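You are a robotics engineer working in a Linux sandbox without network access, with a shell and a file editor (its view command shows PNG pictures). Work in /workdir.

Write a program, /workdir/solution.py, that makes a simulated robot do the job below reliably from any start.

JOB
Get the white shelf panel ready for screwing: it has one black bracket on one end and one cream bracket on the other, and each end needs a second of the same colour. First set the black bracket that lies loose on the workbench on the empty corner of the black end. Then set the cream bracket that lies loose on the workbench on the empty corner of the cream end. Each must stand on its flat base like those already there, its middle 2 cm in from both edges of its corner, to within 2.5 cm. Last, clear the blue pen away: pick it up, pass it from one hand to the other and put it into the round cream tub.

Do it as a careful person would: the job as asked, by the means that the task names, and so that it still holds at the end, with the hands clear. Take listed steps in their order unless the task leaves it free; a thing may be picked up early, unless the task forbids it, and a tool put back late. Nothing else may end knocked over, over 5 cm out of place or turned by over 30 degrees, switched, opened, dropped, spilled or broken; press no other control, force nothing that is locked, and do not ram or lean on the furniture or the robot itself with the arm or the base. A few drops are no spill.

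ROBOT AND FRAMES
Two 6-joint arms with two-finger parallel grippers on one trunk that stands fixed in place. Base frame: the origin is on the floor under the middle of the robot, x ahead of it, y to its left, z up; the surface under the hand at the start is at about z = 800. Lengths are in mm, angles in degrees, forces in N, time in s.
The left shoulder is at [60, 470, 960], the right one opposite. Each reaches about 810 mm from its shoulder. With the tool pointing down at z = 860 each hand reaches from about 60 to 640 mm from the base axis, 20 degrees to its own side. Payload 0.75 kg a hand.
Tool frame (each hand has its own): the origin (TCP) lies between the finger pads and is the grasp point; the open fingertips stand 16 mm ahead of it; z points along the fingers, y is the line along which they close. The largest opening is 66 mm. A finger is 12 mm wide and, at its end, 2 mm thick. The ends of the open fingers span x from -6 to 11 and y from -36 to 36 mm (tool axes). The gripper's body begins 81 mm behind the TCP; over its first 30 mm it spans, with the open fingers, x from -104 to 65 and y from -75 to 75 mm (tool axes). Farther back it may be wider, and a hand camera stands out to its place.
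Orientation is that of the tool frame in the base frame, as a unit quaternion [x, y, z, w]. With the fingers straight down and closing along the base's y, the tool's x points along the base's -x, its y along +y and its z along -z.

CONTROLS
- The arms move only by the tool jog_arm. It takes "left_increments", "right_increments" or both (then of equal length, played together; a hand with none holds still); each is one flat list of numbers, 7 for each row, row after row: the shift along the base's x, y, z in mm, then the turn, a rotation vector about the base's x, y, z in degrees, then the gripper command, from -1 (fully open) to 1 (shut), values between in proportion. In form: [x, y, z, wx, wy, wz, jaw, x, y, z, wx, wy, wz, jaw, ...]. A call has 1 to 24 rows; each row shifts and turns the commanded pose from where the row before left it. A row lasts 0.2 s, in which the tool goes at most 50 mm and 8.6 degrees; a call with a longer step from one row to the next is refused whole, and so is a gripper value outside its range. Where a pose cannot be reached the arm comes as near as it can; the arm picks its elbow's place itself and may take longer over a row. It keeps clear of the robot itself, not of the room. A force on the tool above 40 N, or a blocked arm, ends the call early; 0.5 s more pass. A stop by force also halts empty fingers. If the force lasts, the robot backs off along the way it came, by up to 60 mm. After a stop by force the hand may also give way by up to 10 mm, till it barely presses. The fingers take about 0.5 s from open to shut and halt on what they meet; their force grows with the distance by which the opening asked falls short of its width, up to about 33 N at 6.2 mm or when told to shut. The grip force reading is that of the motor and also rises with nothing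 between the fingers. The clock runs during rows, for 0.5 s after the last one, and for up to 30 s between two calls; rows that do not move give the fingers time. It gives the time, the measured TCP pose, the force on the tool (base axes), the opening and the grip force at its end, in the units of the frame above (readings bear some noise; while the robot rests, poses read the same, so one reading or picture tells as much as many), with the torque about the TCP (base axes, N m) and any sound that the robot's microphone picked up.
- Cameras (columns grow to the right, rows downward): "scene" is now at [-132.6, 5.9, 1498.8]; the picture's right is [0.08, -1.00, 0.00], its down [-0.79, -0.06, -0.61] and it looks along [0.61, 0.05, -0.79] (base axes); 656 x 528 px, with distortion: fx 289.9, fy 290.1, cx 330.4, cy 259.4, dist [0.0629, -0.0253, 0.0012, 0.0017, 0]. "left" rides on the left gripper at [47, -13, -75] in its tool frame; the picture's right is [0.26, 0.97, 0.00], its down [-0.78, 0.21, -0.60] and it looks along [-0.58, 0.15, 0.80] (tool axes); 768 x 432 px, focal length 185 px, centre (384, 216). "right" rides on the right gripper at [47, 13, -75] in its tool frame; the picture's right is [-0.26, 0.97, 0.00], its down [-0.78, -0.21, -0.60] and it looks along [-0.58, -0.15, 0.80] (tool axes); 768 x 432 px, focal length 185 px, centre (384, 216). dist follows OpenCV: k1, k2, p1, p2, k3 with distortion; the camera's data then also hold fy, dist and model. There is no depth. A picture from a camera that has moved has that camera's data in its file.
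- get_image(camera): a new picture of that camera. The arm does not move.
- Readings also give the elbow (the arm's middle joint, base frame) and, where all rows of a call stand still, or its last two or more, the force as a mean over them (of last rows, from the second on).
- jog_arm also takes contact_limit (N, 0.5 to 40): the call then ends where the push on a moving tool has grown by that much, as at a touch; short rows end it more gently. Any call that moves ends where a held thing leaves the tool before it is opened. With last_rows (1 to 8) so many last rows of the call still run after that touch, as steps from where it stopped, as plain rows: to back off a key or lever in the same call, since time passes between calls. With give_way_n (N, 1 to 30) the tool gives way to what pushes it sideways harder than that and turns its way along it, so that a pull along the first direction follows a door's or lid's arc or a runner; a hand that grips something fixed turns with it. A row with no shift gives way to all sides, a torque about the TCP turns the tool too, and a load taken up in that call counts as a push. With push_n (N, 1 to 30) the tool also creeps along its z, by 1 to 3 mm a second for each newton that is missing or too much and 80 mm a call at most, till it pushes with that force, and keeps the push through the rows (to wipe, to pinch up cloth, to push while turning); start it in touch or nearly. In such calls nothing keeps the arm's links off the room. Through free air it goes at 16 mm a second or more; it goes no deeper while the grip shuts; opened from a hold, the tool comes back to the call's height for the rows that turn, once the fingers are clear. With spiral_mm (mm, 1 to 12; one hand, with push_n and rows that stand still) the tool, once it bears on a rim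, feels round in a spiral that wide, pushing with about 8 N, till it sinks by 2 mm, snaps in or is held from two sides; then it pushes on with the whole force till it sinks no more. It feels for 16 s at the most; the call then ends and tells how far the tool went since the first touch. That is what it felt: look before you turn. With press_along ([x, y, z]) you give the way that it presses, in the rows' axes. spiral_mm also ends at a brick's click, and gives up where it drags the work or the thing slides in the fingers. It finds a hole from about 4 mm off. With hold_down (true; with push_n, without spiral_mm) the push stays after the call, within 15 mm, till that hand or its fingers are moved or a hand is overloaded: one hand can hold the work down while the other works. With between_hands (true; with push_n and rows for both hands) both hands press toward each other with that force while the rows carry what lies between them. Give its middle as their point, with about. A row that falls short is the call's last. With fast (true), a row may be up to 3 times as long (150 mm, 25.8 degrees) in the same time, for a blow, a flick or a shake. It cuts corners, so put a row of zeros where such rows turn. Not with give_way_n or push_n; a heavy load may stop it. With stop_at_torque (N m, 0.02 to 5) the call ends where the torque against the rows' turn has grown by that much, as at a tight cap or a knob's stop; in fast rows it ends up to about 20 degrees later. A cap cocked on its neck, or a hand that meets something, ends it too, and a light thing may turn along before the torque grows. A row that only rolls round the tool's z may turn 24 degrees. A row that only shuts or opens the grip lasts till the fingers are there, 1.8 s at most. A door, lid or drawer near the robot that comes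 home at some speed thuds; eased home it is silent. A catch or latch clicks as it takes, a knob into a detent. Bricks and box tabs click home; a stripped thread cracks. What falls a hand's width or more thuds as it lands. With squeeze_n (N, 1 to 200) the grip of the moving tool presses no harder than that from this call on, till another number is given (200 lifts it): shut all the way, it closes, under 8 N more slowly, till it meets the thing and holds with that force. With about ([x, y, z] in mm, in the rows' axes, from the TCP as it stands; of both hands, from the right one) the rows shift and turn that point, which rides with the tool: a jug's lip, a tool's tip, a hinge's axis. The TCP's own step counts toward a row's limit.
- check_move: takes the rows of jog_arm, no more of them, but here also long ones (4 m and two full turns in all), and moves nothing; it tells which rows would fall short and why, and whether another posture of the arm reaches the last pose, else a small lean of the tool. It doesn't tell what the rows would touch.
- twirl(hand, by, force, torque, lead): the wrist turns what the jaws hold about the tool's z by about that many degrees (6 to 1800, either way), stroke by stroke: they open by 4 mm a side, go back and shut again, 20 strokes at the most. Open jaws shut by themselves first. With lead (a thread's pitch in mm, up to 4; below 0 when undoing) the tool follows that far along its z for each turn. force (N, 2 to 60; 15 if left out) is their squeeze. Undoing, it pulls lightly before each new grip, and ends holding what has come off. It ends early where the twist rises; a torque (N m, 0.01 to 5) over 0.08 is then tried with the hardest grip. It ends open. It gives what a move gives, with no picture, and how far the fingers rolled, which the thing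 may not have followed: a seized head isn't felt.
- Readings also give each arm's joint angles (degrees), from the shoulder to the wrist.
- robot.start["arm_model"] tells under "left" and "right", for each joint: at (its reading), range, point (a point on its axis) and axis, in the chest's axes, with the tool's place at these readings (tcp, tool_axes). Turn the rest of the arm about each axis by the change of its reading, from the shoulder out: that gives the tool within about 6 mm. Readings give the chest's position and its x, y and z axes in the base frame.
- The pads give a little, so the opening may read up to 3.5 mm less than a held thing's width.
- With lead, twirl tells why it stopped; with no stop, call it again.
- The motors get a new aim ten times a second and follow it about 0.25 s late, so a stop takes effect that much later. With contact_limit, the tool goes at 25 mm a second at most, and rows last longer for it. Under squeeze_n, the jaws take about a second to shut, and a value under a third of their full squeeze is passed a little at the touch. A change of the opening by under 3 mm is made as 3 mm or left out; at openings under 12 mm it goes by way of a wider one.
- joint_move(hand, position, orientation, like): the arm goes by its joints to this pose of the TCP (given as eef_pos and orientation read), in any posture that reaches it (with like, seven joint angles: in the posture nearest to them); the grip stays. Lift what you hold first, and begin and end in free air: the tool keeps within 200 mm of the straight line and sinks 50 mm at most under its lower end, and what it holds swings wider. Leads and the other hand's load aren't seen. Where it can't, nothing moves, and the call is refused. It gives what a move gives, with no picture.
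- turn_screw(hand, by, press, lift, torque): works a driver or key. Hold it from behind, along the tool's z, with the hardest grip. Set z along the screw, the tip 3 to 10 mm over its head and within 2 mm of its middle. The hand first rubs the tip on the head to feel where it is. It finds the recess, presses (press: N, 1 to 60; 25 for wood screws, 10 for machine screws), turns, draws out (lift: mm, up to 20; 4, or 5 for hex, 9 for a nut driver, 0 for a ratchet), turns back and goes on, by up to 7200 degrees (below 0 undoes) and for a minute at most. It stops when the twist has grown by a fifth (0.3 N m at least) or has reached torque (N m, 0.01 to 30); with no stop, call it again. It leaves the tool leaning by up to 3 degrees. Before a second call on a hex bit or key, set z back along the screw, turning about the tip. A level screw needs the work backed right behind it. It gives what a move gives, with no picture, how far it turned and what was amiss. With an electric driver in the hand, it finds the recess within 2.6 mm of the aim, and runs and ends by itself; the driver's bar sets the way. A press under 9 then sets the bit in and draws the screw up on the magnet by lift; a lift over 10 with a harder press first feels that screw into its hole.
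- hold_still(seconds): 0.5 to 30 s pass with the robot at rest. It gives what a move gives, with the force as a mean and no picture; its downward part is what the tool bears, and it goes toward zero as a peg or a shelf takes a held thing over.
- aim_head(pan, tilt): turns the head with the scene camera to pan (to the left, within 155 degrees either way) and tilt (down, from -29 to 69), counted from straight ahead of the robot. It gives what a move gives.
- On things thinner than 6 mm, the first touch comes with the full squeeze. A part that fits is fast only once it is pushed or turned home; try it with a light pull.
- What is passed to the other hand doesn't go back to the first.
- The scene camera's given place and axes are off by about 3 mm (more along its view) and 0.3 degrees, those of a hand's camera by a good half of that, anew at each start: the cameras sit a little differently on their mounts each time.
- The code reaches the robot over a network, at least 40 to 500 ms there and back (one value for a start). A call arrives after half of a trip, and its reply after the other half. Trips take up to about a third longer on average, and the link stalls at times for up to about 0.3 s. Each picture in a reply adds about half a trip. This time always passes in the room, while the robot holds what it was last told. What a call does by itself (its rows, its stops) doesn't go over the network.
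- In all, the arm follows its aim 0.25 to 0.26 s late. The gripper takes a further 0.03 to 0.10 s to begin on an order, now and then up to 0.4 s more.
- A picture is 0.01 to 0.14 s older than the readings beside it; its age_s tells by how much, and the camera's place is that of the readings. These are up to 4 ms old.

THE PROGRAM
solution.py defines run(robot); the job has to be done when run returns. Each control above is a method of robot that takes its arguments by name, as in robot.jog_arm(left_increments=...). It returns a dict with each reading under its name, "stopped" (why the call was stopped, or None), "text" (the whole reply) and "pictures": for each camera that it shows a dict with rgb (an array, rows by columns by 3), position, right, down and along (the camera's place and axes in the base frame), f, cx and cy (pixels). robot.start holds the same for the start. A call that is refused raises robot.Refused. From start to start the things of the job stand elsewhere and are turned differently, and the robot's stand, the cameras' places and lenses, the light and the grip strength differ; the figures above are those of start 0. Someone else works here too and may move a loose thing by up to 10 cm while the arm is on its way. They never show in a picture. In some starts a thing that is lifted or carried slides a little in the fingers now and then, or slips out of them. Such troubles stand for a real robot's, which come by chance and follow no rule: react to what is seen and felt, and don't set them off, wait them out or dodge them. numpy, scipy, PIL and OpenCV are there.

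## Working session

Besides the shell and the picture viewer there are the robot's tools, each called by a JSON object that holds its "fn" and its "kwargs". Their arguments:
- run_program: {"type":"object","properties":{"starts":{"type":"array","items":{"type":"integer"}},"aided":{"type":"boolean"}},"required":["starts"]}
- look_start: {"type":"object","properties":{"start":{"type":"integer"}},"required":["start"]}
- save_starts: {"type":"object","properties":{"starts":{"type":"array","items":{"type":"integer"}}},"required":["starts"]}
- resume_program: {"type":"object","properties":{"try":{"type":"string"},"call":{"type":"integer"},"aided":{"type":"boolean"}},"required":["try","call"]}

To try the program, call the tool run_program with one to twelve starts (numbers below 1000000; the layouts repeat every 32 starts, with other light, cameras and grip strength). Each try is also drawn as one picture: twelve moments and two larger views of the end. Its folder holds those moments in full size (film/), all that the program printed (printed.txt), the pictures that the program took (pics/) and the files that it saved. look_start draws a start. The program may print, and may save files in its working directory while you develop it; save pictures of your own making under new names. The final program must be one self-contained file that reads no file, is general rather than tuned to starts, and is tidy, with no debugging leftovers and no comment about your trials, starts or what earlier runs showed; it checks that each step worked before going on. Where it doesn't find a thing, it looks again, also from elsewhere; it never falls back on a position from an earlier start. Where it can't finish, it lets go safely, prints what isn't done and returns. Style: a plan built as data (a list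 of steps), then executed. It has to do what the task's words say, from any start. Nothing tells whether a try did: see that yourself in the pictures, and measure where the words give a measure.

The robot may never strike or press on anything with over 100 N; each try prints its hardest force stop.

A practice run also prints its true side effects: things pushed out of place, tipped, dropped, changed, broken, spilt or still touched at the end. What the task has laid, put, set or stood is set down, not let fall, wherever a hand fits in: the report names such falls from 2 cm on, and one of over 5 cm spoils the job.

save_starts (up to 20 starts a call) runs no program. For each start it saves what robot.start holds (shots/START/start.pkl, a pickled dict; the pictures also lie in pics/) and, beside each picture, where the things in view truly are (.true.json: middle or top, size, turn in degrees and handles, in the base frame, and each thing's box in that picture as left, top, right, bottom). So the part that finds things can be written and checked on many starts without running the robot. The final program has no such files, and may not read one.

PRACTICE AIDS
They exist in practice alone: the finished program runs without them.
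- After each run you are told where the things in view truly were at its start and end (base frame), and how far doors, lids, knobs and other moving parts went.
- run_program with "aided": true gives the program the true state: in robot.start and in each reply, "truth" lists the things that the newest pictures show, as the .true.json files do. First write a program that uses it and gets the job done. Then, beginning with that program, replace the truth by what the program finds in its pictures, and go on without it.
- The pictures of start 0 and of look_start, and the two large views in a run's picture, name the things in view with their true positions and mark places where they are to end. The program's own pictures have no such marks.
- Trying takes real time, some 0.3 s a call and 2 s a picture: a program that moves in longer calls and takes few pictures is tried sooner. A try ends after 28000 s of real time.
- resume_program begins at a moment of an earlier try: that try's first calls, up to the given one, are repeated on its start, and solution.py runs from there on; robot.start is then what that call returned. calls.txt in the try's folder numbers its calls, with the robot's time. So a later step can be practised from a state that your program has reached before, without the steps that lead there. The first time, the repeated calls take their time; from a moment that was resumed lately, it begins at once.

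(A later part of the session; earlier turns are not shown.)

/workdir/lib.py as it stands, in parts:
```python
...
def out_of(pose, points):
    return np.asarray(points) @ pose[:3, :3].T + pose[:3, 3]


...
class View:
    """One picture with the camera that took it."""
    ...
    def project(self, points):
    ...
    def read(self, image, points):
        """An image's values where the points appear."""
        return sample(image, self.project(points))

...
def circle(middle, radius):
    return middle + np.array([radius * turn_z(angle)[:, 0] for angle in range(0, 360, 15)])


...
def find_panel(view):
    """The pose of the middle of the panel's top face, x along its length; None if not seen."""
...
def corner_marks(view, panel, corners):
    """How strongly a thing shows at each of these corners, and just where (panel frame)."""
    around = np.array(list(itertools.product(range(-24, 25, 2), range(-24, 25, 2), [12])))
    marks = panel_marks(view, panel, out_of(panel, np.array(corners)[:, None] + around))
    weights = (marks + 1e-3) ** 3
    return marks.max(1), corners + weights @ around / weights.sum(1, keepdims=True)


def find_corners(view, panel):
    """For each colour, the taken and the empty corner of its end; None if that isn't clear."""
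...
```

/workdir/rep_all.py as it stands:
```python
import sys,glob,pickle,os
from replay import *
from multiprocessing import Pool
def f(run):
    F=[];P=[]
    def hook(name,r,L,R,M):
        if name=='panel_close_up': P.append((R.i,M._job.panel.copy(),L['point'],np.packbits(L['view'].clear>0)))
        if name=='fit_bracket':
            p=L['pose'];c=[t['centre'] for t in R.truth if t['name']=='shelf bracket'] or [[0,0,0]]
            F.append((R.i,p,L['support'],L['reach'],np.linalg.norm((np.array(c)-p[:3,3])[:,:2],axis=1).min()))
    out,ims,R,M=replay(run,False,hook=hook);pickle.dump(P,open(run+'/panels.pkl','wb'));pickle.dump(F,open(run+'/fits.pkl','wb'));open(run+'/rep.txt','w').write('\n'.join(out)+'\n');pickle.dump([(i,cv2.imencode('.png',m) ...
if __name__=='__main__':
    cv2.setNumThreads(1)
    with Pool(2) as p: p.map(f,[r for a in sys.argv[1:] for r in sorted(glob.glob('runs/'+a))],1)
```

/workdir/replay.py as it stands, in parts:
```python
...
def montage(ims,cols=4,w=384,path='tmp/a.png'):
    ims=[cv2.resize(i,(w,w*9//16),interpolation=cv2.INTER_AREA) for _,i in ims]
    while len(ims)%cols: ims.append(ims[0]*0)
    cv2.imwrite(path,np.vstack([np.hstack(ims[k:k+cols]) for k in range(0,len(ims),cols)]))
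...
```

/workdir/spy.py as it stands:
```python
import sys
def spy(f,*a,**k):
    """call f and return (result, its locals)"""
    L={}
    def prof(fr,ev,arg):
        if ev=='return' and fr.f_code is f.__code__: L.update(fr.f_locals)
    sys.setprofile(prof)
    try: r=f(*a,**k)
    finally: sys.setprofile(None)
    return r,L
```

{"fn": "run_program", "kwargs": {"starts": [82,74,78,79,80,83,96,110,111,113,114,115], "aided": true}}

```text
start 82: the program ran to its end; ended at 274 s after 185 calls; force stops 0; side effects: none; picture: runs/017_start82/film.png
truly, at the start (base frame, mm): shelf bracket middle [428.0, -360.0, 809.0], turned -161.0 degrees; shelf panel face top [432.0, -93.0, 810.0], turned -45.0 degrees; shelf bracket middle [503.0, 40.0, 809.0], turned -90.0 degrees; ballpoint pen middle [374.0, -227.0, 804.0], turned 95.0 degrees; screw tub middle [706.0, 129.0, 843.0], turned 169.0 degrees; shelf bracket middle [292.0, -9.0, 819.0], turned -90.0 degrees; shelf panel middle [432.0, -93.0, 805.0], turned -45.0 degrees; shelf bracket middle [579.0, -179.0, 819.0], turned -135.0 degrees; crumpled paper wipe middle [485.0, 308.0, 812.0], its own corners [[469.0, 355.0, 808.0], [452.0, 250.0, 805.0], [525.0, 261.0, 813.0], [500.0, 368.0, 815.0]], 67% lying open
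truly, at the end (base frame, mm): shelf bracket middle [507.0, -237.0, 819.0], turned 108.0 degrees; shelf panel face top [432.0, -93.0, 810.0], turned -45.0 degrees; shelf bracket middle [358.0, 46.0, 819.0], turned -88.0 degrees; ballpoint pen middle [691.0, 141.0, 867.0], turned -30.0 degrees; screw tub middle [706.0, 129.0, 843.0], turned 169.0 degrees; screw box middle [414.0, 480.0, 828.0], turned -66.0 degrees; notched plastic strip middle [464.0, 586.0, 801.0], turned -64.0 degrees; pincers handle middle [498.0, 356.0, 804.0], turned to -0.0 degrees (shut 0.0, open 30.0); crumpled paper wipe middle [485.0, 308.0, 812.0], its own corners [[469.0, 355.0, 808.0], [452.0, 250.0, 805.0], [525.0, 261.0, 813.0], [500.0, 368.0, 815.0]], 67% lying open; steel pincers middle [493.0, 342.0, 805.0], turned -155.0 degrees
truly, parts that move: pincers handle turns from 0 (shut) to 30 (open) degrees: -0 at the start, -0 to -0 on the way, -0 at the end; spray button slides from 0 (shut) to 4 (open) mm: -0 at the start, -0 to -0 on the way, -0 at the end; tape hook slides from 0 (shut) to 400 (open) mm: -0 at the start, -0 to -0 on the way, -0 at the end; tape lock slides from 0 (shut) to 7 (open) mm: 0 at the start, 0 to 0 on the way, 0 at the end
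Setback: the pen is not in sight

start 74: the program ran to its end; ended at 324 s after 192 calls; force stops 0; side effects: none; picture: runs/017_start74/film.png
truly, at the start (base frame, mm): shelf bracket middle [419.0, -392.0, 809.0], turned 172.0 degrees; shelf panel face top [382.0, -93.0, 810.0], turned -45.0 degrees; shelf bracket middle [453.0, 40.0, 809.0], turned -90.0 degrees; ballpoint pen middle [324.0, -227.0, 804.0], turned 95.0 degrees; screw tub middle [617.0, -17.0, 843.0], turned 107.0 degrees; shelf bracket middle [242.0, -9.0, 819.0], turned -90.0 degrees; shelf panel middle [382.0, -93.0, 805.0], turned -45.0 degrees; shelf bracket middle [529.0, -179.0, 819.0], turned -135.0 degrees; crumpled paper wipe middle [435.0, 308.0, 812.0], its own corners [[419.0, 355.0, 808.0], [402.0, 250.0, 805.0], [475.0, 261.0, 813.0], [450.0, 368.0, 815.0]], 67% lying open; wrist loop middle [669.0, -216.0, 803.0]; tape measure middle [671.0, -144.0, 818.0], turned 50.0 degrees; long drawer board middle [626.0, -553.0, 885.0], turned -6.0 degrees; long drawer board middle [626.0, -551.0, 875.0], turned -6.0 degrees; steel pincers middle [443.0, 342.0, 805.0], turned -155.0 degrees; pincers handle middle [448.0, 356.0, 804.0], turned to 0.0 degrees (shut 0.0, open 30.0); spray button middle [705.0, 41.0, 915.0], slid to -0.0 (shut 0.0, open 4.0)
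truly, at the end (base frame, mm): shelf bracket middle [309.0, 47.0, 819.0], turned -23.0 degrees; shelf panel face top [383.0, -93.0, 810.0], turned -45.0 degrees; shelf bracket middle [458.0, -236.0, 819.0], turned -91.0 degrees; ballpoint pen middle [610.0, -2.0, 865.0], turned -71.0 degrees; screw tub middle [623.0, -16.0, 843.0], turned 107.0 degrees; screw box middle [364.0, 480.0, 828.0], turned -66.0 degrees; notched plastic strip middle [414.0, 586.0, 801.0], turned -64.0 degrees; pincers handle middle [448.0, 356.0, 804.0], turned to 0.0 degrees (shut 0.0, open 30.0); crumpled paper wipe middle [435.0, 308.0, 812.0], its own corners [[419.0, 355.0, 808.0], [402.0, 250.0, 805.0], [475.0, 261.0, 813.0], [450.0, 368.0, 815.0]], 67% lying open; steel pincers middle [443.0, 342.0, 805.0], turned -155.0 degrees; long drawer board middle [626.0, -553.0, 885.0], turned -6.0 degrees; long drawer board middle [626.0, -551.0, 875.0], turned -6.0 degrees; marking gauge strip middle [556.0, 346.0, 804.0], turned -102.0 degrees; long drawer board middle [628.0, -553.0, 865.0], turned -6.0 degrees; long drawer board middle [627.0, -549.0, 855.0], turned -6.0 degrees; long drawer board middle [630.0, -551.0, 845.0], turned -6.0 degrees
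truly, parts that move: pincers handle turns from 0 (shut) to 30 (open) degrees: 0 at the start, 0 to 0 on the way, 0 at the end; spray button slides from 0 (shut) to 4 (open) mm: -0 at the start, -0 to -0 on the way, -0 at the end; tape hook slides from 0 (shut) to 400 (open) mm: -0 at the start, -0 to -0 on the way, -0 at the end; tape lock slides from 0 (shut) to 7 (open) mm: 0 at the start, 0 to 0 on the way, 0 at the end; battery release button slides from 0 (shut) to 4 (open) mm: -0 at the start, -0 to -0 on the way, -0 at the end
Setback: the pen is not in sight

start 78: the program ran to its end; ended at 548 s after 291 calls; force stops 0; side effects: none; picture: runs/017_start78/film.png
truly, at the start (base frame, mm): shelf bracket middle [390.0, -316.0, 809.0], turned 171.0 degrees; shelf panel face top [382.0, -43.0, 810.0], turned -45.0 degrees; shelf bracket middle [453.0, 90.0, 809.0], turned -90.0 degrees; ballpoint pen middle [324.0, -177.0, 804.0], turned 95.0 degrees; screw tub middle [613.0, 155.0, 843.0], turned -177.0 degrees; shelf bracket middle [242.0, 41.0, 819.0], turned -90.0 degrees; shelf panel middle [382.0, -43.0, 805.0], turned -45.0 degrees; shelf bracket middle [529.0, -129.0, 819.0], turned -135.0 degrees; crumpled paper wipe middle [435.0, 357.0, 812.0], its own corners [[419.0, 405.0, 808.0], [402.0, 300.0, 805.0], [475.0, 311.0, 813.0], [450.0, 418.0, 815.0]], 67% lying open
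truly, at the end (base frame, mm): shelf bracket middle [453.0, -185.0, 819.0], turned 96.0 degrees; shelf panel face top [382.0, -43.0, 810.0], turned -45.0 degrees; shelf bracket middle [307.0, 98.0, 819.0], turned 66.0 degrees; ballpoint pen middle [596.0, 162.0, 864.0], turned -18.0 degrees; screw tub middle [613.0, 155.0, 843.0], turned -177.0 degrees; screw box middle [365.0, 529.0, 828.0], turned -66.0 degrees; crumpled paper wipe middle [435.0, 357.0, 812.0], its own corners [[419.0, 405.0, 808.0], [402.0, 300.0, 805.0], [475.0, 311.0, 813.0], [450.0, 418.0, 815.0]], 67% lying open; pincers handle middle [448.0, 406.0, 804.0], turned to -0.0 degrees (shut 0.0, open 30.0); steel pincers middle [443.0, 392.0, 805.0], turned -155.0 degrees; plastic sliver middle [479.0, 501.0, 803.0], turned -61.0 degrees; notched plastic strip middle [414.0, 636.0, 801.0], turned -64.0 degrees; long drawer board middle [626.0, -504.0, 885.0], turned -6.0 degrees; long drawer board middle [626.0, -502.0, 875.0], turned -6.0 degrees; marking gauge strip middle [556.0, 396.0, 804.0], turned -102.0 degrees; long drawer board middle [628.0, -503.0, 865.0], turned -6.0 degrees; long drawer board middle [627.0, -499.0, 855.0], turned -6.0 degrees
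truly, parts that move: pincers handle turns from 0 (shut) to 30 (open) degrees: -0 at the start, -0 to -0 on the way, -0 at the end; spray button slides from 0 (shut) to 4 (open) mm: -0 at the start, -0 to -0 on the way, -0 at the end; tape hook slides from 0 (shut) to 400 (open) mm: -0 at the start, -0 to -0 on the way, -0 at the end; tape lock slides from 0 (shut) to 7 (open) mm: 0 at the start, 0 to 0 on the way, 0 at the end
Setback: the black bracket is not where it was
Setback: the cream bracket does not show on its corner
Setback: the cream bracket is not on its corner yet

start 79: the program ran to its end; ended at 259 s after 167 calls; force stops 0; side effects: none; picture: runs/017_start79/film.png
truly, at the start (base frame, mm): shelf bracket middle [423.0, -331.0, 809.0], turned -80.0 degrees; shelf panel face top [382.0, -93.0, 810.0], turned -45.0 degrees; shelf bracket middle [453.0, 40.0, 809.0], turned -90.0 degrees; ballpoint pen middle [324.0, -227.0, 804.0], turned 95.0 degrees; screw tub middle [612.0, -4.0, 843.0], turned -100.0 degrees; shelf bracket middle [242.0, -9.0, 819.0], turned -90.0 degrees; shelf panel middle [382.0, -93.0, 805.0], turned -45.0 degrees; shelf bracket middle [529.0, -179.0, 819.0], turned -135.0 degrees; crumpled paper wipe middle [435.0, 307.0, 812.0], its own corners [[419.0, 355.0, 808.0], [402.0, 250.0, 805.0], [475.0, 261.0, 813.0], [450.0, 368.0, 815.0]], 67% lying open; tape measure middle [671.0, -144.0, 818.0], turned 50.0 degrees; wrist loop middle [669.0, -216.0, 803.0]; spray button middle [705.0, 40.0, 915.0], slid to -0.0 (shut 0.0, open 4.0); steel pincers middle [443.0, 342.0, 805.0], turned -155.0 degrees; pincers handle middle [448.0, 356.0, 804.0], turned to 0.0 degrees (shut 0.0, open 30.0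); sprayer collar middle [705.0, 40.0, 898.0], turned 110.0 degrees
truly, at the end (base frame, mm): shelf bracket middle [460.0, -236.0, 819.0], turned -79.0 degrees; shelf panel face top [383.0, -93.0, 810.0], turned -45.0 degrees; shelf bracket middle [312.0, 52.0, 819.0], turned -91.0 degrees; ballpoint pen middle [597.0, 2.0, 862.0], turned -6.0 degrees; screw tub middle [612.0, -4.0, 843.0], turned -100.0 degrees; screw box middle [365.0, 479.0, 828.0], turned -66.0 degrees; notched plastic strip middle [414.0, 586.0, 801.0], turned -64.0 degrees; plastic sliver middle [479.0, 451.0, 803.0], turned -61.0 degrees; pincers handle middle [448.0, 356.0, 804.0], turned to 0.0 degrees (shut 0.0, open 30.0); crumpled paper wipe middle [435.0, 307.0, 812.0], its own corners [[419.0, 355.0, 808.0], [402.0, 250.0, 805.0], [475.0, 261.0, 813.0], [450.0, 368.0, 815.0]], 67% lying open; steel pincers middle [443.0, 342.0, 805.0], turned -155.0 degrees; long drawer board middle [626.0, -554.0, 885.0], turned -6.0 degrees; long drawer board middle [626.0, -552.0, 875.0], turned -6.0 degrees; marking gauge strip middle [556.0, 346.0, 804.0], turned -102.0 degrees; long drawer board middle [628.0, -553.0, 865.0], turned -6.0 degrees; long drawer board middle [627.0, -549.0, 855.0], turned -6.0 degrees
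truly, parts that move: spray button slides from 0 (shut) to 4 (open) mm: -0 at the start, -0 to -0 on the way, -0 at the end; pincers handle turns from 0 (shut) to 30 (open) degrees: 0 at the start, 0 to 0 on the way, 0 at the end; tape lock slides from 0 (shut) to 7 (open) mm: 0 at the start, 0 to 0 on the way, 0 at the end; tape hook slides from 0 (shut) to 400 (open) mm: -0 at the start, -0 to -0 on the way, -0 at the end; battery release button slides from 0 (shut) to 4 (open) mm: -0 at the start, -0 to -0 on the way, -0 at the end

start 80: the program ran to its end; ended at 272 s after 169 calls; force stops 0; side effects: none; picture: runs/017_start80/film.png
truly, at the start (base frame, mm): shelf bracket middle [290.0, -318.0, 809.0], turned -125.0 degrees; shelf panel face top [382.0, -93.0, 810.0], turned -45.0 degrees; shelf bracket middle [453.0, 40.0, 809.0], turned -90.0 degrees; ballpoint pen middle [324.0, -227.0, 804.0], turned 95.0 degrees; screw tub middle [635.0, 125.0, 843.0], turned -162.0 degrees; shelf bracket middle [242.0, -9.0, 819.0], turned -90.0 degrees; shelf panel middle [382.0, -93.0, 805.0], turned -45.0 degrees; shelf bracket middle [529.0, -179.0, 819.0], turned -135.0 degrees; crumpled paper wipe middle [435.0, 308.0, 812.0], its own corners [[419.0, 355.0, 808.0], [402.0, 250.0, 805.0], [475.0, 261.0, 813.0], [450.0, 368.0, 815.0]], 67% lying open; steel pincers middle [443.0, 342.0, 805.0], turned -155.0 degrees; pincers handle middle [448.0, 356.0, 804.0], turned to 0.0 degrees (shut 0.0, open 30.0); tape measure middle [671.0, -144.0, 818.0], turned 50.0 degrees
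truly, at the end (base frame, mm): shelf bracket middle [302.0, 52.0, 819.0], turned 27.0 degrees; shelf panel face top [382.0, -93.0, 810.0], turned -45.0 degrees; shelf bracket middle [456.0, -237.0, 819.0], turned -90.0 degrees; ballpoint pen middle [626.0, 120.0, 860.0], turned 31.0 degrees; screw tub middle [635.0, 125.0, 843.0], turned -162.0 degrees; screw box middle [364.0, 480.0, 828.0], turned -66.0 degrees; notched plastic strip middle [414.0, 586.0, 801.0], turned -64.0 degrees; plastic sliver middle [479.0, 451.0, 803.0], turned -61.0 degrees; pincers handle middle [448.0, 356.0, 804.0], turned to 0.0 degrees (shut 0.0, open 30.0); crumpled paper wipe middle [435.0, 308.0, 812.0], its own corners [[419.0, 355.0, 808.0], [402.0, 250.0, 805.0], [475.0, 261.0, 813.0], [450.0, 368.0, 815.0]], 67% lying open; steel pincers middle [443.0, 342.0, 805.0], turned -155.0 degrees; long drawer board middle [626.0, -553.0, 885.0], turned -6.0 degrees; long drawer board middle [626.0, -551.0, 875.0], turned -6.0 degrees; marking gauge strip middle [556.0, 346.0, 804.0], turned -102.0 degrees; long drawer board middle [628.0, -553.0, 865.0], turned -6.0 degrees; long drawer board middle [627.0, -549.0, 855.0], turned -6.0 degrees
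truly, parts that move: pincers handle turns from 0 (shut) to 30 (open) degrees: 0 at the start, 0 to 0 on the way, 0 at the end; spray button slides from 0 (shut) to 4 (open) mm: -0 at the start, -0 to -0 on the way, -0 at the end; tape hook slides from 0 (shut) to 400 (open) mm: -0 at the start, -0 to -0 on the way, -0 at the end; tape lock slides from 0 (shut) to 7 (open) mm: 0 at the start, 0 to 0 on the way, 0 at the end

start 83: the program ran to its end; ended at 311 s after 166 calls; force stops 0; side effects: none; picture: runs/017_start83/film.png
truly, at the start (base frame, mm): shelf bracket middle [373.0, -374.0, 809.0], turned -4.0 degrees; shelf panel face top [382.0, -143.0, 810.0], turned -45.0 degrees; shelf bracket middle [453.0, -10.0, 809.0], turned -90.0 degrees; ballpoint pen middle [324.0, -277.0, 804.0], turned 95.0 degrees; screw tub middle [606.0, -19.0, 843.0], turned -1.0 degrees; screw box middle [364.0, 430.0, 828.0], turned -66.0 degrees; notched plastic strip middle [414.0, 536.0, 801.0], turned -64.0 degrees; plastic sliver middle [479.0, 401.0, 803.0], turned -61.0 degrees; shelf panel middle [382.0, -143.0, 805.0], turned -45.0 degrees; pincers handle middle [448.0, 306.0, 804.0], turned to 0.0 degrees (shut 0.0, open 30.0); steel pincers middle [443.0, 292.0, 805.0], turned -155.0 degrees; crumpled paper wipe middle [435.0, 258.0, 812.0], its own corners [[419.0, 305.0, 808.0], [402.0, 200.0, 805.0], [475.0, 211.0, 813.0], [450.0, 318.0, 815.0]], 67% lying open; shelf bracket middle [529.0, -229.0, 819.0], turned -135.0 degrees; shelf bracket middle [242.0, -59.0, 819.0], turned -90.0 degrees; marking gauge strip middle [556.0, 296.0, 804.0], turned -102.0 degrees
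truly, at the end (base frame, mm): shelf bracket middle [456.0, -287.0, 819.0], turned -84.0 degrees; shelf panel face top [382.0, -143.0, 810.0], turned -45.0 degrees; shelf bracket middle [310.0, -2.0, 819.0], turned -88.0 degrees; ballpoint pen middle [587.0, -9.0, 865.0], turned 8.0 degrees; screw tub middle [606.0, -19.0, 843.0], turned -1.0 degrees; screw box middle [364.0, 430.0, 828.0], turned -66.0 degrees; notched plastic strip middle [414.0, 536.0, 801.0], turned -64.0 degrees; plastic sliver middle [479.0, 401.0, 803.0], turned -61.0 degrees; pincers handle middle [448.0, 306.0, 804.0], turned to 0.0 degrees (shut 0.0, open 30.0); steel pincers middle [443.0, 292.0, 805.0], turned -155.0 degrees; crumpled paper wipe middle [435.0, 258.0, 812.0], its own corners [[419.0, 305.0, 808.0], [402.0, 200.0, 805.0], [475.0, 211.0, 813.0], [450.0, 318.0, 815.0]], 67% lying open; long drawer board middle [626.0, -603.0, 885.0], turned -6.0 degrees; long drawer board middle [626.0, -601.0, 875.0], turned -6.0 degrees; long drawer board middle [628.0, -603.0, 865.0], turned -6.0 degrees; marking gauge strip middle [556.0, 296.0, 804.0], turned -102.0 degrees; long drawer board middle [627.0, -599.0, 855.0], turned -6.0 degrees
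truly, parts that move: pincers handle turns from 0 (shut) to 30 (open) degrees: 0 at the start, 0 to 0 on the way, 0 at the end; spray button slides from 0 (shut) to 4 (open) mm: -0 at the start, -0 to -0 on the way, -0 at the end; tape hook slides from 0 (shut) to 400 (open) mm: -0 at the start, -0 to -0 on the way, -0 at the end; tape lock slides from 0 (shut) to 7 (open) mm: 0 at the start, 0 to 0 on the way, 0 at the end

start 96: the program ran to its end; ended at 305 s after 174 calls; force stops 0; side effects: none; picture: runs/017_start96/film.png
truly, at the start (base frame, mm): shelf bracket middle [331.0, -171.0, 809.0], turned 134.0 degrees; shelf panel face top [382.0, 107.0, 810.0], turned -45.0 degrees; shelf bracket middle [453.0, 240.0, 809.0], turned -90.0 degrees; ballpoint pen middle [324.0, -27.0, 804.0], turned 95.0 degrees; screw tub middle [625.0, 298.0, 843.0], turned -90.0 degrees; crumpled paper wipe middle [435.0, 507.0, 812.0], its own corners [[419.0, 555.0, 808.0], [402.0, 450.0, 805.0], [475.0, 461.0, 813.0], [450.0, 568.0, 815.0]], 67% lying open; shelf panel middle [382.0, 107.0, 805.0], turned -45.0 degrees; drill shaving middle [256.0, 300.0, 803.0], turned 126.0 degrees; steel pincers middle [443.0, 542.0, 805.0], turned -155.0 degrees; pincers handle middle [448.0, 556.0, 804.0], turned to 0.0 degrees (shut 0.0, open 30.0); shelf bracket middle [242.0, 191.0, 819.0], turned -90.0 degrees; spray button middle [705.0, 240.0, 915.0], slid to -0.0 (shut 0.0, open 4.0); marking gauge strip middle [556.0, 546.0, 804.0], turned -102.0 degrees; shelf bracket middle [529.0, 21.0, 819.0], turned -135.0 degrees; sprayer collar middle [705.0, 240.0, 898.0], turned 110.0 degrees; small spray bottle middle [705.0, 240.0, 851.0], turned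 110.0 degrees
truly, at the end (base frame, mm): shelf bracket middle [460.0, -37.0, 819.0], turned -87.0 degrees; shelf panel face top [383.0, 107.0, 810.0], turned -45.0 degrees; shelf bracket middle [305.0, 253.0, 819.0], turned -91.0 degrees; ballpoint pen middle [605.0, 298.0, 865.0], turned 52.0 degrees; screw tub middle [625.0, 298.0, 843.0], turned -90.0 degrees; crumpled paper wipe middle [435.0, 507.0, 812.0], its own corners [[419.0, 555.0, 808.0], [402.0, 450.0, 805.0], [475.0, 461.0, 813.0], [450.0, 568.0, 815.0]], 67% lying open; pincers handle middle [448.0, 556.0, 804.0], turned to 0.0 degrees (shut 0.0, open 30.0); steel pincers middle [443.0, 542.0, 805.0], turned -155.0 degrees; screw box middle [365.0, 679.0, 828.0], turned -66.0 degrees; plastic sliver middle [479.0, 651.0, 803.0], turned -61.0 degrees; shelf bracket middle [242.0, 191.0, 819.0], turned -90.0 degrees; marking gauge strip middle [556.0, 546.0, 804.0], turned -102.0 degrees; long drawer board middle [626.0, -354.0, 885.0], turned -6.0 degrees; drawer frame middle [617.0, -605.0, 870.0], turned -93.0 degrees; long drawer board middle [626.0, -352.0, 875.0], turned -6.0 degrees; long drawer board middle [628.0, -353.0, 865.0], turned -6.0 degrees
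truly, parts that move: pincers handle turns from 0 (shut) to 30 (open) degrees: 0 at the start, 0 to 0 on the way, 0 at the end; spray button slides from 0 (shut) to 4 (open) mm: -0 at the start, -0 to -0 on the way, -0 at the end; tape hook slides from 0 (shut) to 400 (open) mm: -0 at the start, -0 to -0 on the way, -0 at the end; tape lock slides from 0 (shut) to 7 (open) mm: 0 at the start, 0 to 0 on the way, 0 at the end

start 110: the program ran to its end; ended at 259 s after 168 calls; force stops 0; side effects: none; picture: runs/017_start110/film.png
truly, at the start (base frame, mm): shelf bracket middle [390.0, -316.0, 809.0], turned 171.0 degrees; shelf panel face top [382.0, -43.0, 810.0], turned -45.0 degrees; shelf bracket middle [453.0, 90.0, 809.0], turned -90.0 degrees; ballpoint pen middle [324.0, -177.0, 804.0], turned 95.0 degrees; screw tub middle [613.0, 155.0, 843.0], turned -177.0 degrees; shelf bracket middle [242.0, 41.0, 819.0], turned -90.0 degrees; shelf panel middle [382.0, -43.0, 805.0], turned -45.0 degrees; shelf bracket middle [529.0, -129.0, 819.0], turned -135.0 degrees; crumpled paper wipe middle [435.0, 357.0, 812.0], its own corners [[419.0, 405.0, 808.0], [402.0, 300.0, 805.0], [475.0, 311.0, 813.0], [450.0, 418.0, 815.0]], 67% lying open; wrist loop middle [669.0, -166.0, 803.0]; tape measure middle [671.0, -94.0, 818.0], turned 50.0 degrees; long drawer board middle [626.0, -504.0, 885.0], turned -6.0 degrees; long drawer board middle [626.0, -502.0, 875.0], turned -6.0 degrees; long drawer board middle [628.0, -503.0, 865.0], turned -6.0 degrees; steel pincers middle [443.0, 392.0, 805.0], turned -155.0 degrees; long drawer board middle [627.0, -499.0, 855.0], turned -6.0 degrees
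truly, at the end (base frame, mm): shelf bracket middle [458.0, -187.0, 819.0], turned 95.0 degrees; shelf panel face top [382.0, -43.0, 810.0], turned -45.0 degrees; shelf bracket middle [308.0, 101.0, 819.0], turned -107.0 degrees; ballpoint pen middle [599.0, 166.0, 863.0], turned -33.0 degrees; screw tub middle [614.0, 154.0, 843.0], turned -177.0 degrees; screw box middle [365.0, 529.0, 828.0], turned -66.0 degrees; crumpled paper wipe middle [435.0, 357.0, 812.0], its own corners [[419.0, 405.0, 808.0], [402.0, 300.0, 805.0], [475.0, 311.0, 813.0], [450.0, 418.0, 815.0]], 67% lying open; pincers handle middle [448.0, 406.0, 804.0], turned to -0.0 degrees (shut 0.0, open 30.0); steel pincers middle [443.0, 392.0, 805.0], turned -155.0 degrees; plastic sliver middle [479.0, 501.0, 803.0], turned -61.0 degrees; notched plastic strip middle [414.0, 636.0, 801.0], turned -64.0 degrees; long drawer board middle [626.0, -504.0, 885.0], turned -6.0 degrees; long drawer board middle [626.0, -502.0, 875.0], turned -6.0 degrees; marking gauge strip middle [556.0, 396.0, 804.0], turned -102.0 degrees; long drawer board middle [628.0, -503.0, 865.0], turned -6.0 degrees; long drawer board middle [627.0, -499.0, 855.0], turned -6.0 degrees
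truly, parts that move: pincers handle turns from 0 (shut) to 30 (open) degrees: -0 at the start, -0 to -0 on the way, -0 at the end; spray button slides from 0 (shut) to 4 (open) mm: -0 at the start, -0 to -0 on the way, -0 at the end; tape hook slides from 0 (shut) to 400 (open) mm: -0 at the start, -0 to -0 on the way, -0 at the end; tape lock slides from 0 (shut) to 7 (open) mm: 0 at the start, 0 to 0 on the way, 0 at the end

start 111: the program ran to its end; ended at 290 s after 164 calls; force stops 0; side effects: none; picture: runs/017_start111/film.png
truly, at the start (base frame, mm): shelf bracket middle [423.0, -331.0, 809.0], turned -80.0 degrees; shelf panel face top [382.0, -93.0, 810.0], turned -45.0 degrees; shelf bracket middle [453.0, 40.0, 809.0], turned -90.0 degrees; ballpoint pen middle [324.0, -227.0, 804.0], turned 95.0 degrees; screw tub middle [612.0, -4.0, 843.0], turned -100.0 degrees; shelf bracket middle [242.0, -9.0, 819.0], turned -90.0 degrees; shelf panel middle [382.0, -93.0, 805.0], turned -45.0 degrees; shelf bracket middle [529.0, -179.0, 819.0], turned -135.0 degrees; crumpled paper wipe middle [435.0, 308.0, 812.0], its own corners [[419.0, 355.0, 808.0], [402.0, 250.0, 805.0], [475.0, 261.0, 813.0], [450.0, 368.0, 815.0]], 67% lying open; steel pincers middle [443.0, 342.0, 805.0], turned -155.0 degrees; pincers handle middle [448.0, 356.0, 804.0], turned to 0.0 degrees (shut 0.0, open 30.0); spray button middle [705.0, 41.0, 915.0], slid to -0.0 (shut 0.0, open 4.0)
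truly, at the end (base frame, mm): shelf bracket middle [457.0, -237.0, 819.0], turned -80.0 degrees; shelf panel face top [382.0, -93.0, 810.0], turned -45.0 degrees; shelf bracket middle [314.0, 54.0, 819.0], turned -91.0 degrees; ballpoint pen middle [605.0, 3.0, 858.0], turned -51.0 degrees; screw tub middle [612.0, -4.0, 843.0], turned -100.0 degrees; screw box middle [364.0, 480.0, 828.0], turned -66.0 degrees; notched plastic strip middle [414.0, 586.0, 801.0], turned -64.0 degrees; plastic sliver middle [479.0, 451.0, 803.0], turned -61.0 degrees; pincers handle middle [448.0, 356.0, 804.0], turned to 0.0 degrees (shut 0.0, open 30.0); crumpled paper wipe middle [435.0, 308.0, 812.0], its own corners [[419.0, 355.0, 808.0], [402.0, 250.0, 805.0], [475.0, 261.0, 813.0], [450.0, 368.0, 815.0]], 67% lying open; steel pincers middle [443.0, 342.0, 805.0], turned -155.0 degrees; long drawer board middle [626.0, -553.0, 885.0], turned -6.0 degrees; long drawer board middle [626.0, -551.0, 875.0], turned -6.0 degrees; marking gauge strip middle [556.0, 346.0, 804.0], turned -102.0 degrees; long drawer board middle [628.0, -553.0, 865.0], turned -6.0 degrees; long drawer board middle [627.0, -549.0, 855.0], turned -6.0 degrees
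truly, parts that move: pincers handle turns from 0 (shut) to 30 (open) degrees: 0 at the start, 0 to 0 on the way, 0 at the end; spray button slides from 0 (shut) to 4 (open) mm: -0 at the start, -0 to -0 on the way, -0 at the end; battery release button slides from 0 (shut) to 4 (open) mm: -0 at the start, -0 to -0 on the way, -0 at the end

start 113: the program ran to its end; ended at 289 s after 166 calls; force stops 0; side effects: none; picture: runs/017_start113/film.png
truly, at the start (base frame, mm): shelf bracket middle [376.0, -315.0, 809.0], turned 61.0 degrees; shelf panel face top [382.0, -93.0, 810.0], turned -45.0 degrees; shelf bracket middle [453.0, 40.0, 809.0], turned -90.0 degrees; ballpoint pen middle [324.0, -227.0, 804.0], turned 95.0 degrees; screw tub middle [624.0, -8.0, 843.0], turned -91.0 degrees; shelf bracket middle [242.0, -9.0, 819.0], turned -90.0 degrees; shelf panel middle [382.0, -93.0, 805.0], turned -45.0 degrees; shelf bracket middle [529.0, -179.0, 819.0], turned -135.0 degrees; crumpled paper wipe middle [435.0, 308.0, 812.0], its own corners [[419.0, 355.0, 808.0], [402.0, 250.0, 805.0], [475.0, 261.0, 813.0], [450.0, 368.0, 815.0]], 67% lying open; wrist loop middle [669.0, -216.0, 803.0]; tape measure middle [671.0, -144.0, 818.0], turned 50.0 degrees; steel pincers middle [443.0, 342.0, 805.0], turned -155.0 degrees; pincers handle middle [448.0, 356.0, 804.0], turned to -0.0 degrees (shut 0.0, open 30.0)
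truly, at the end (base frame, mm): shelf bracket middle [453.0, -237.0, 819.0], turned 78.0 degrees; shelf panel face top [382.0, -93.0, 810.0], turned -45.0 degrees; shelf bracket middle [311.0, 52.0, 819.0], turned -91.0 degrees; ballpoint pen middle [617.0, 8.0, 862.0], turned -52.0 degrees; screw tub middle [624.0, -8.0, 843.0], turned -91.0 degrees; screw box middle [364.0, 480.0, 828.0], turned -66.0 degrees; notched plastic strip middle [414.0, 586.0, 801.0], turned -64.0 degrees; plastic sliver middle [479.0, 451.0, 803.0], turned -61.0 degrees; pincers handle middle [448.0, 356.0, 804.0], turned to -0.0 degrees (shut 0.0, open 30.0); crumpled paper wipe middle [435.0, 308.0, 812.0], its own corners [[419.0, 355.0, 808.0], [402.0, 250.0, 805.0], [475.0, 261.0, 813.0], [450.0, 368.0, 815.0]], 67% lying open; steel pincers middle [443.0, 342.0, 805.0], turned -155.0 degrees; long drawer board middle [626.0, -553.0, 885.0], turned -6.0 degrees; long drawer board middle [626.0, -551.0, 875.0], turned -6.0 degrees; marking gauge strip middle [556.0, 346.0, 804.0], turned -102.0 degrees; long drawer board middle [628.0, -553.0, 865.0], turned -6.0 degrees; long drawer board middle [627.0, -549.0, 855.0], turned -6.0 degrees
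truly, parts that move: pincers handle turns from 0 (shut) to 30 (open) degrees: -0 at the start, -0 to -0 on the way, -0 at the end; spray button slides from 0 (shut) to 4 (open) mm: -0 at the start, -0 to -0 on the way, -0 at the end; tape hook slides from 0 (shut) to 400 (open) mm: -0 at the start, -0 to -0 on the way, -0 at the end; tape lock slides from 0 (shut) to 7 (open) mm: 0 at the start, 0 to 0 on the way, 0 at the end; battery release button slides from 0 (shut) to 4 (open) mm: -0 at the start, -0 to -0 on the way, -0 at the end

start 114: the program ran to its end; ended at 320 s after 188 calls; force stops 0; side effects: none; picture: runs/017_start114/film.png
truly, at the start (base frame, mm): shelf bracket middle [428.0, -360.0, 809.0], turned -161.0 degrees; shelf panel face top [432.0, -93.0, 810.0], turned -45.0 degrees; shelf bracket middle [503.0, 40.0, 809.0], turned -90.0 degrees; ballpoint pen middle [374.0, -227.0, 804.0], turned 95.0 degrees; screw tub middle [706.0, 129.0, 843.0], turned 169.0 degrees; shelf bracket middle [292.0, -9.0, 819.0], turned -90.0 degrees; shelf panel middle [432.0, -93.0, 805.0], turned -45.0 degrees; shelf bracket middle [579.0, -179.0, 819.0], turned -135.0 degrees; crumpled paper wipe middle [485.0, 307.0, 812.0], its own corners [[469.0, 355.0, 808.0], [452.0, 250.0, 805.0], [525.0, 261.0, 813.0], [500.0, 368.0, 815.0]], 67% lying open; pincers handle middle [498.0, 355.0, 804.0], turned to 0.0 degrees (shut 0.0, open 30.0); steel pincers middle [493.0, 342.0, 805.0], turned -155.0 degrees
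truly, at the end (base frame, mm): shelf bracket middle [361.0, 50.0, 819.0], turned 93.0 degrees; shelf panel face top [431.0, -98.0, 810.0], turned -47.0 degrees; shelf bracket middle [502.0, -244.0, 819.0], turned 121.0 degrees; ballpoint pen middle [688.0, 135.0, 864.0], turned -1.0 degrees; screw tub middle [706.0, 129.0, 843.0], turned 169.0 degrees; screw box middle [415.0, 479.0, 828.0], turned -66.0 degrees; notched plastic strip middle [464.0, 586.0, 801.0], turned -64.0 degrees; pincers handle middle [498.0, 355.0, 804.0], turned to 0.0 degrees (shut 0.0, open 30.0); crumpled paper wipe middle [485.0, 307.0, 812.0], its own corners [[469.0, 355.0, 808.0], [452.0, 250.0, 805.0], [525.0, 261.0, 813.0], [500.0, 368.0, 815.0]], 67% lying open; steel pincers middle [493.0, 342.0, 805.0], turned -155.0 degrees
truly, parts that move: pincers handle turns from 0 (shut) to 30 (open) degrees: 0 at the start, 0 to 0 on the way, 0 at the end; spray button slides from 0 (shut) to 4 (open) mm: -0 at the start, -0 to -0 on the way, -0 at the end; tape hook slides from 0 (shut) to 400 (open) mm: -0 at the start, -0 to -0 on the way, -0 at the end; tape lock slides from 0 (shut) to 7 (open) mm: 0 at the start, 0 to 0 on the way, 0 at the end
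Setback: the pen is not where it was

start 115: the program ran to its end; ended at 290 s after 181 calls; force stops 0; side effects: none; picture: runs/017_start115/film.png
truly, at the start (base frame, mm): shelf bracket middle [373.0, -374.0, 809.0], turned -4.0 degrees; shelf panel face top [382.0, -143.0, 810.0], turned -45.0 degrees; shelf bracket middle [453.0, -10.0, 809.0], turned -90.0 degrees; ballpoint pen middle [324.0, -277.0, 804.0], turned 95.0 degrees; screw tub middle [606.0, -19.0, 843.0], turned -1.0 degrees; shelf bracket middle [242.0, -59.0, 819.0], turned -90.0 degrees; shelf panel middle [382.0, -143.0, 805.0], turned -45.0 degrees; shelf bracket middle [529.0, -229.0, 819.0], turned -135.0 degrees; long drawer board middle [626.0, -603.0, 885.0], turned -6.0 degrees; long drawer board middle [626.0, -601.0, 875.0], turned -6.0 degrees; long drawer board middle [628.0, -603.0, 865.0], turned -6.0 degrees; crumpled paper wipe middle [435.0, 258.0, 812.0], its own corners [[419.0, 305.0, 808.0], [402.0, 200.0, 805.0], [475.0, 211.0, 813.0], [450.0, 318.0, 815.0]], 67% lying open; long drawer board middle [627.0, -599.0, 855.0], turned -6.0 degrees; long drawer board middle [630.0, -601.0, 845.0], turned -6.0 degrees; long drawer board middle [630.0, -596.0, 835.0], turned -6.0 degrees; long drawer board middle [619.0, -590.0, 815.0], turned -7.0 degrees
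truly, at the end (base frame, mm): shelf bracket middle [453.0, -285.0, 819.0], turned -79.0 degrees; shelf panel face top [383.0, -143.0, 810.0], turned -45.0 degrees; shelf bracket middle [309.0, 3.0, 819.0], turned -89.0 degrees; ballpoint pen middle [586.0, -13.0, 869.0], turned -63.0 degrees; screw tub middle [606.0, -19.0, 843.0], turned -2.0 degrees; screw box middle [364.0, 430.0, 828.0], turned -66.0 degrees; notched plastic strip middle [414.0, 536.0, 801.0], turned -64.0 degrees; plastic sliver middle [479.0, 401.0, 803.0], turned -61.0 degrees; pincers handle middle [448.0, 306.0, 804.0], turned to 0.0 degrees (shut 0.0, open 30.0); steel pincers middle [443.0, 292.0, 805.0], turned -155.0 degrees; crumpled paper wipe middle [435.0, 258.0, 812.0], its own corners [[419.0, 305.0, 808.0], [402.0, 200.0, 805.0], [475.0, 211.0, 813.0], [450.0, 318.0, 815.0]], 67% lying open; long drawer board middle [626.0, -603.0, 885.0], turned -6.0 degrees; long drawer board middle [626.0, -601.0, 875.0], turned -6.0 degrees; long drawer board middle [628.0, -603.0, 865.0], turned -6.0 degrees; marking gauge strip middle [556.0, 296.0, 804.0], turned -102.0 degrees; long drawer board middle [627.0, -599.0, 855.0], turned -6.0 degrees
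truly, parts that move: pincers handle turns from 0 (shut) to 30 (open) degrees: 0 at the start, 0 to 0 on the way, 0 at the end; spray button slides from 0 (shut) to 4 (open) mm: -0 at the start, -0 to -0 on the way, -0 at the end; tape hook slides from 0 (shut) to 400 (open) mm: -0 at the start, -0 to -0 on the way, -0 at the end; tape lock slides from 0 (shut) to 7 (open) mm: 0 at the start, 0 to 0 on the way, 0 at the end
```

```bash
cd /workdir; OMP_NUM_THREADS=1 python rep_all.py '017_*'; cat > t_cor.py <<'E'
import pickle,glob,sys,numpy as np
from lib import *
from replay import montage
o=[]
for r in ['017_start74','017_start80','017_start114','017_start111']:
    log=pickle.load(open(f'runs/{r}/log.pkl','rb'))
    i,l=next((i,l) for i,l in enumerate(log) if l[0]=='get_image')
    v=View(l[2]['pictures']['scene']);p=find_panel(v)
    C=np.array([[e*155,s*48.5,0] for e in(-1,1) for s in(-1,1)])
    print(r,i,corner_marks(v,p,C)[0].round(2),[x[1].get('camera') for x in log if x[0]=='get_image'][:6])
    c=v.project(p[:3,3]).astype(int);o.append((i,cv2.resize(v.rgb[c[1]-54:c[1]+54,c[0]-96:c[0]+96,::-1].astype(np.uint8),None,fx=4,fy=4,interpolation=0)))
montage(o,2,768)
E
python t_cor.py
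```

```text
017_start74 6 [0.7 0.  0.  0.7] ['scene', 'scene', 'right', 'right', 'right', 'right']
017_start80 6 [0.7 0.  0.  0.6] ['scene', 'scene', 'right', 'right', 'right', 'right']
017_start114 6 [0.7 0.  0.  0.7] ['scene', 'scene', 'right', 'right', 'right', 'right']
017_start111 6 [0.9 0.  0.  0.9] ['scene', 'scene', 'right', 'right', 'right', 'right']
```

View /workdir/tmp/a.png

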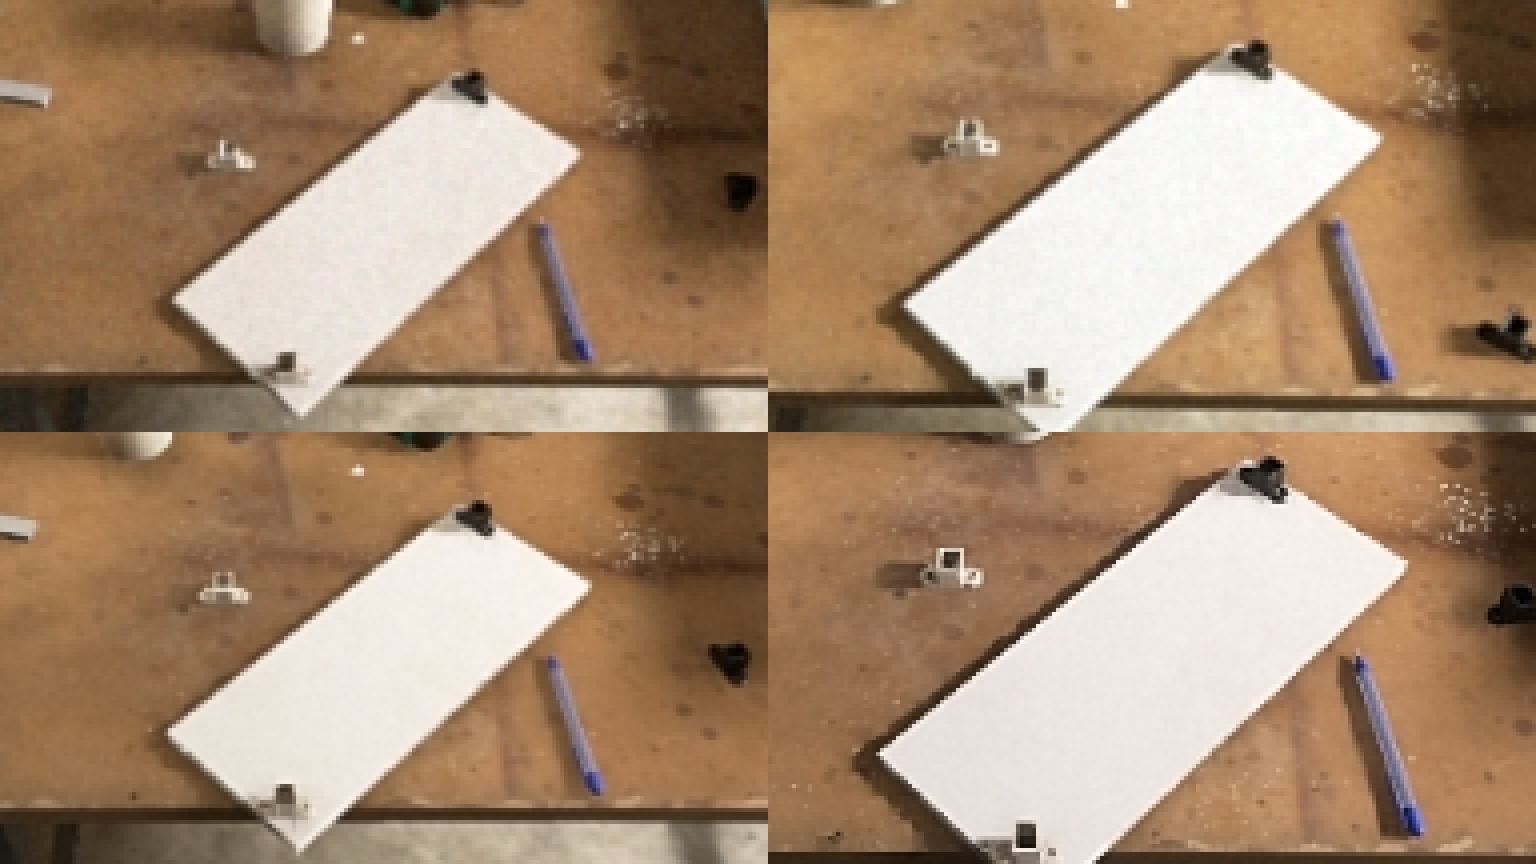

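```bash
cd /workdir && cat > t_cor2.py <<'E'
import pickle,glob,sys,numpy as np,os
from lib import *
from multiprocessing import Pool
def f(src):
    if src.startswith('shots'): P=[pickle.load(open(src,'rb'))['pictures']['scene']]
    else:
        log=pickle.load(open(src,'rb'));P=[l[2]['pictures']['scene'] for l in log if l[0]=='get_image' and l[1]['camera']=='scene'][:1]
    o=[]
    for pic in P:
        v=View(pic);p=find_panel(v)
        if p is not None: o.append((src,{**pic,'rgb':np.asarray(pic['rgb'],np.uint8)},p))
    return o
if __name__=='__main__':
    cv2.setNumThreads(1)
    with Pool(2) as p: O=sum(p.map(f,sorted(glob.glob('shots/*/start.pkl'))+sorted(glob.glob('runs/0[01]*/log.pkl'))),[])
    pickle.dump(O,open('tmp/overviews.pkl','wb'));print(len(O))
E
OMP_NUM_THREADS=1 python t_cor2.py; cat > t_cor3.py <<'E'
import pickle,numpy as np
from lib import *
def shade(view,panel,mark,R,S):
    around=np.array(list(itertools.product(range(-S,S+1,2),range(-S,S+1,2),[0])))
    patch=np.concatenate([circle(np.zeros(3),r) for r in R])
    return view.read(view.rgb[...,0],out_of(panel,mark+around[:,None]+patch)).mean(1).min()
V=[((4,8,11),8),((6,9),8),((8,10),8),((8,10),12),((9,),12),((10,12),12),((9,),16)]
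res=[];names=[];old=[]
for src,pic,p in pickle.load(open('tmp/overviews.pkl','rb')):
    v=View(pic);c=find_corners(v,p)
    if c is None: continue
    T=np.array(sorted([k.taken for k in c.values()],key=lambda t:out_of(p,t)[0]))
    s,m=corner_marks(v,p,T);old.append(s[1]/s[0])
    res.append([shade(v,p,m[0],*x)/shade(v,p,m[1],*x) for x in V]);names.append(src)
res=np.array(res);print(len(res));print('old',np.sort(old)[:14].round(2))
for j,x in enumerate(V): k=np.argsort(res[:,j])[:5];print(x,res[k,j].round(2),np.median(res[:,j]).round(2),[names[i].split('/')[1] for i in k])
E
python t_cor3.py
```

```text
139
139
old [0.8  0.95 0.96 0.97 1.03 1.1  1.11 1.12 1.14 1.17 1.19 1.22 1.22 1.22]
((4, 8, 11), 8) [1.91 1.93 1.99 2.03 2.04] 2.7 ['012_start34', '41', '015_start65', '012_start38', '011_start15']
((6, 9), 8) [1.87 1.9  1.97 2.04 2.07] 2.68 ['41', '012_start34', '015_start65', '011_start15', '012_start38']
((8, 10), 8) [1.85 1.87 1.93 1.93 2.02] 2.66 ['012_start34', '41', '015_start65', '012_start38', '011_start15']
((8, 10), 12) [1.85 1.87 1.93 1.93 1.95] 2.66 ['012_start34', '41', '015_start65', '012_start38', '65']
((9,), 12) [1.85 1.87 1.93 1.95 1.96] 2.67 ['012_start34', '41', '015_start65', '012_start38', '65']
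((10, 12), 12) [1.69 1.71 1.76 1.77 1.8 ] 2.32 ['012_start34', '015_start65', '012_start38', '68', '65']
((9,), 16) [1.53 1.63 1.67 1.76 1.77] 2.46 ['015_start65', '65', '41', '017_start82', '8']
```

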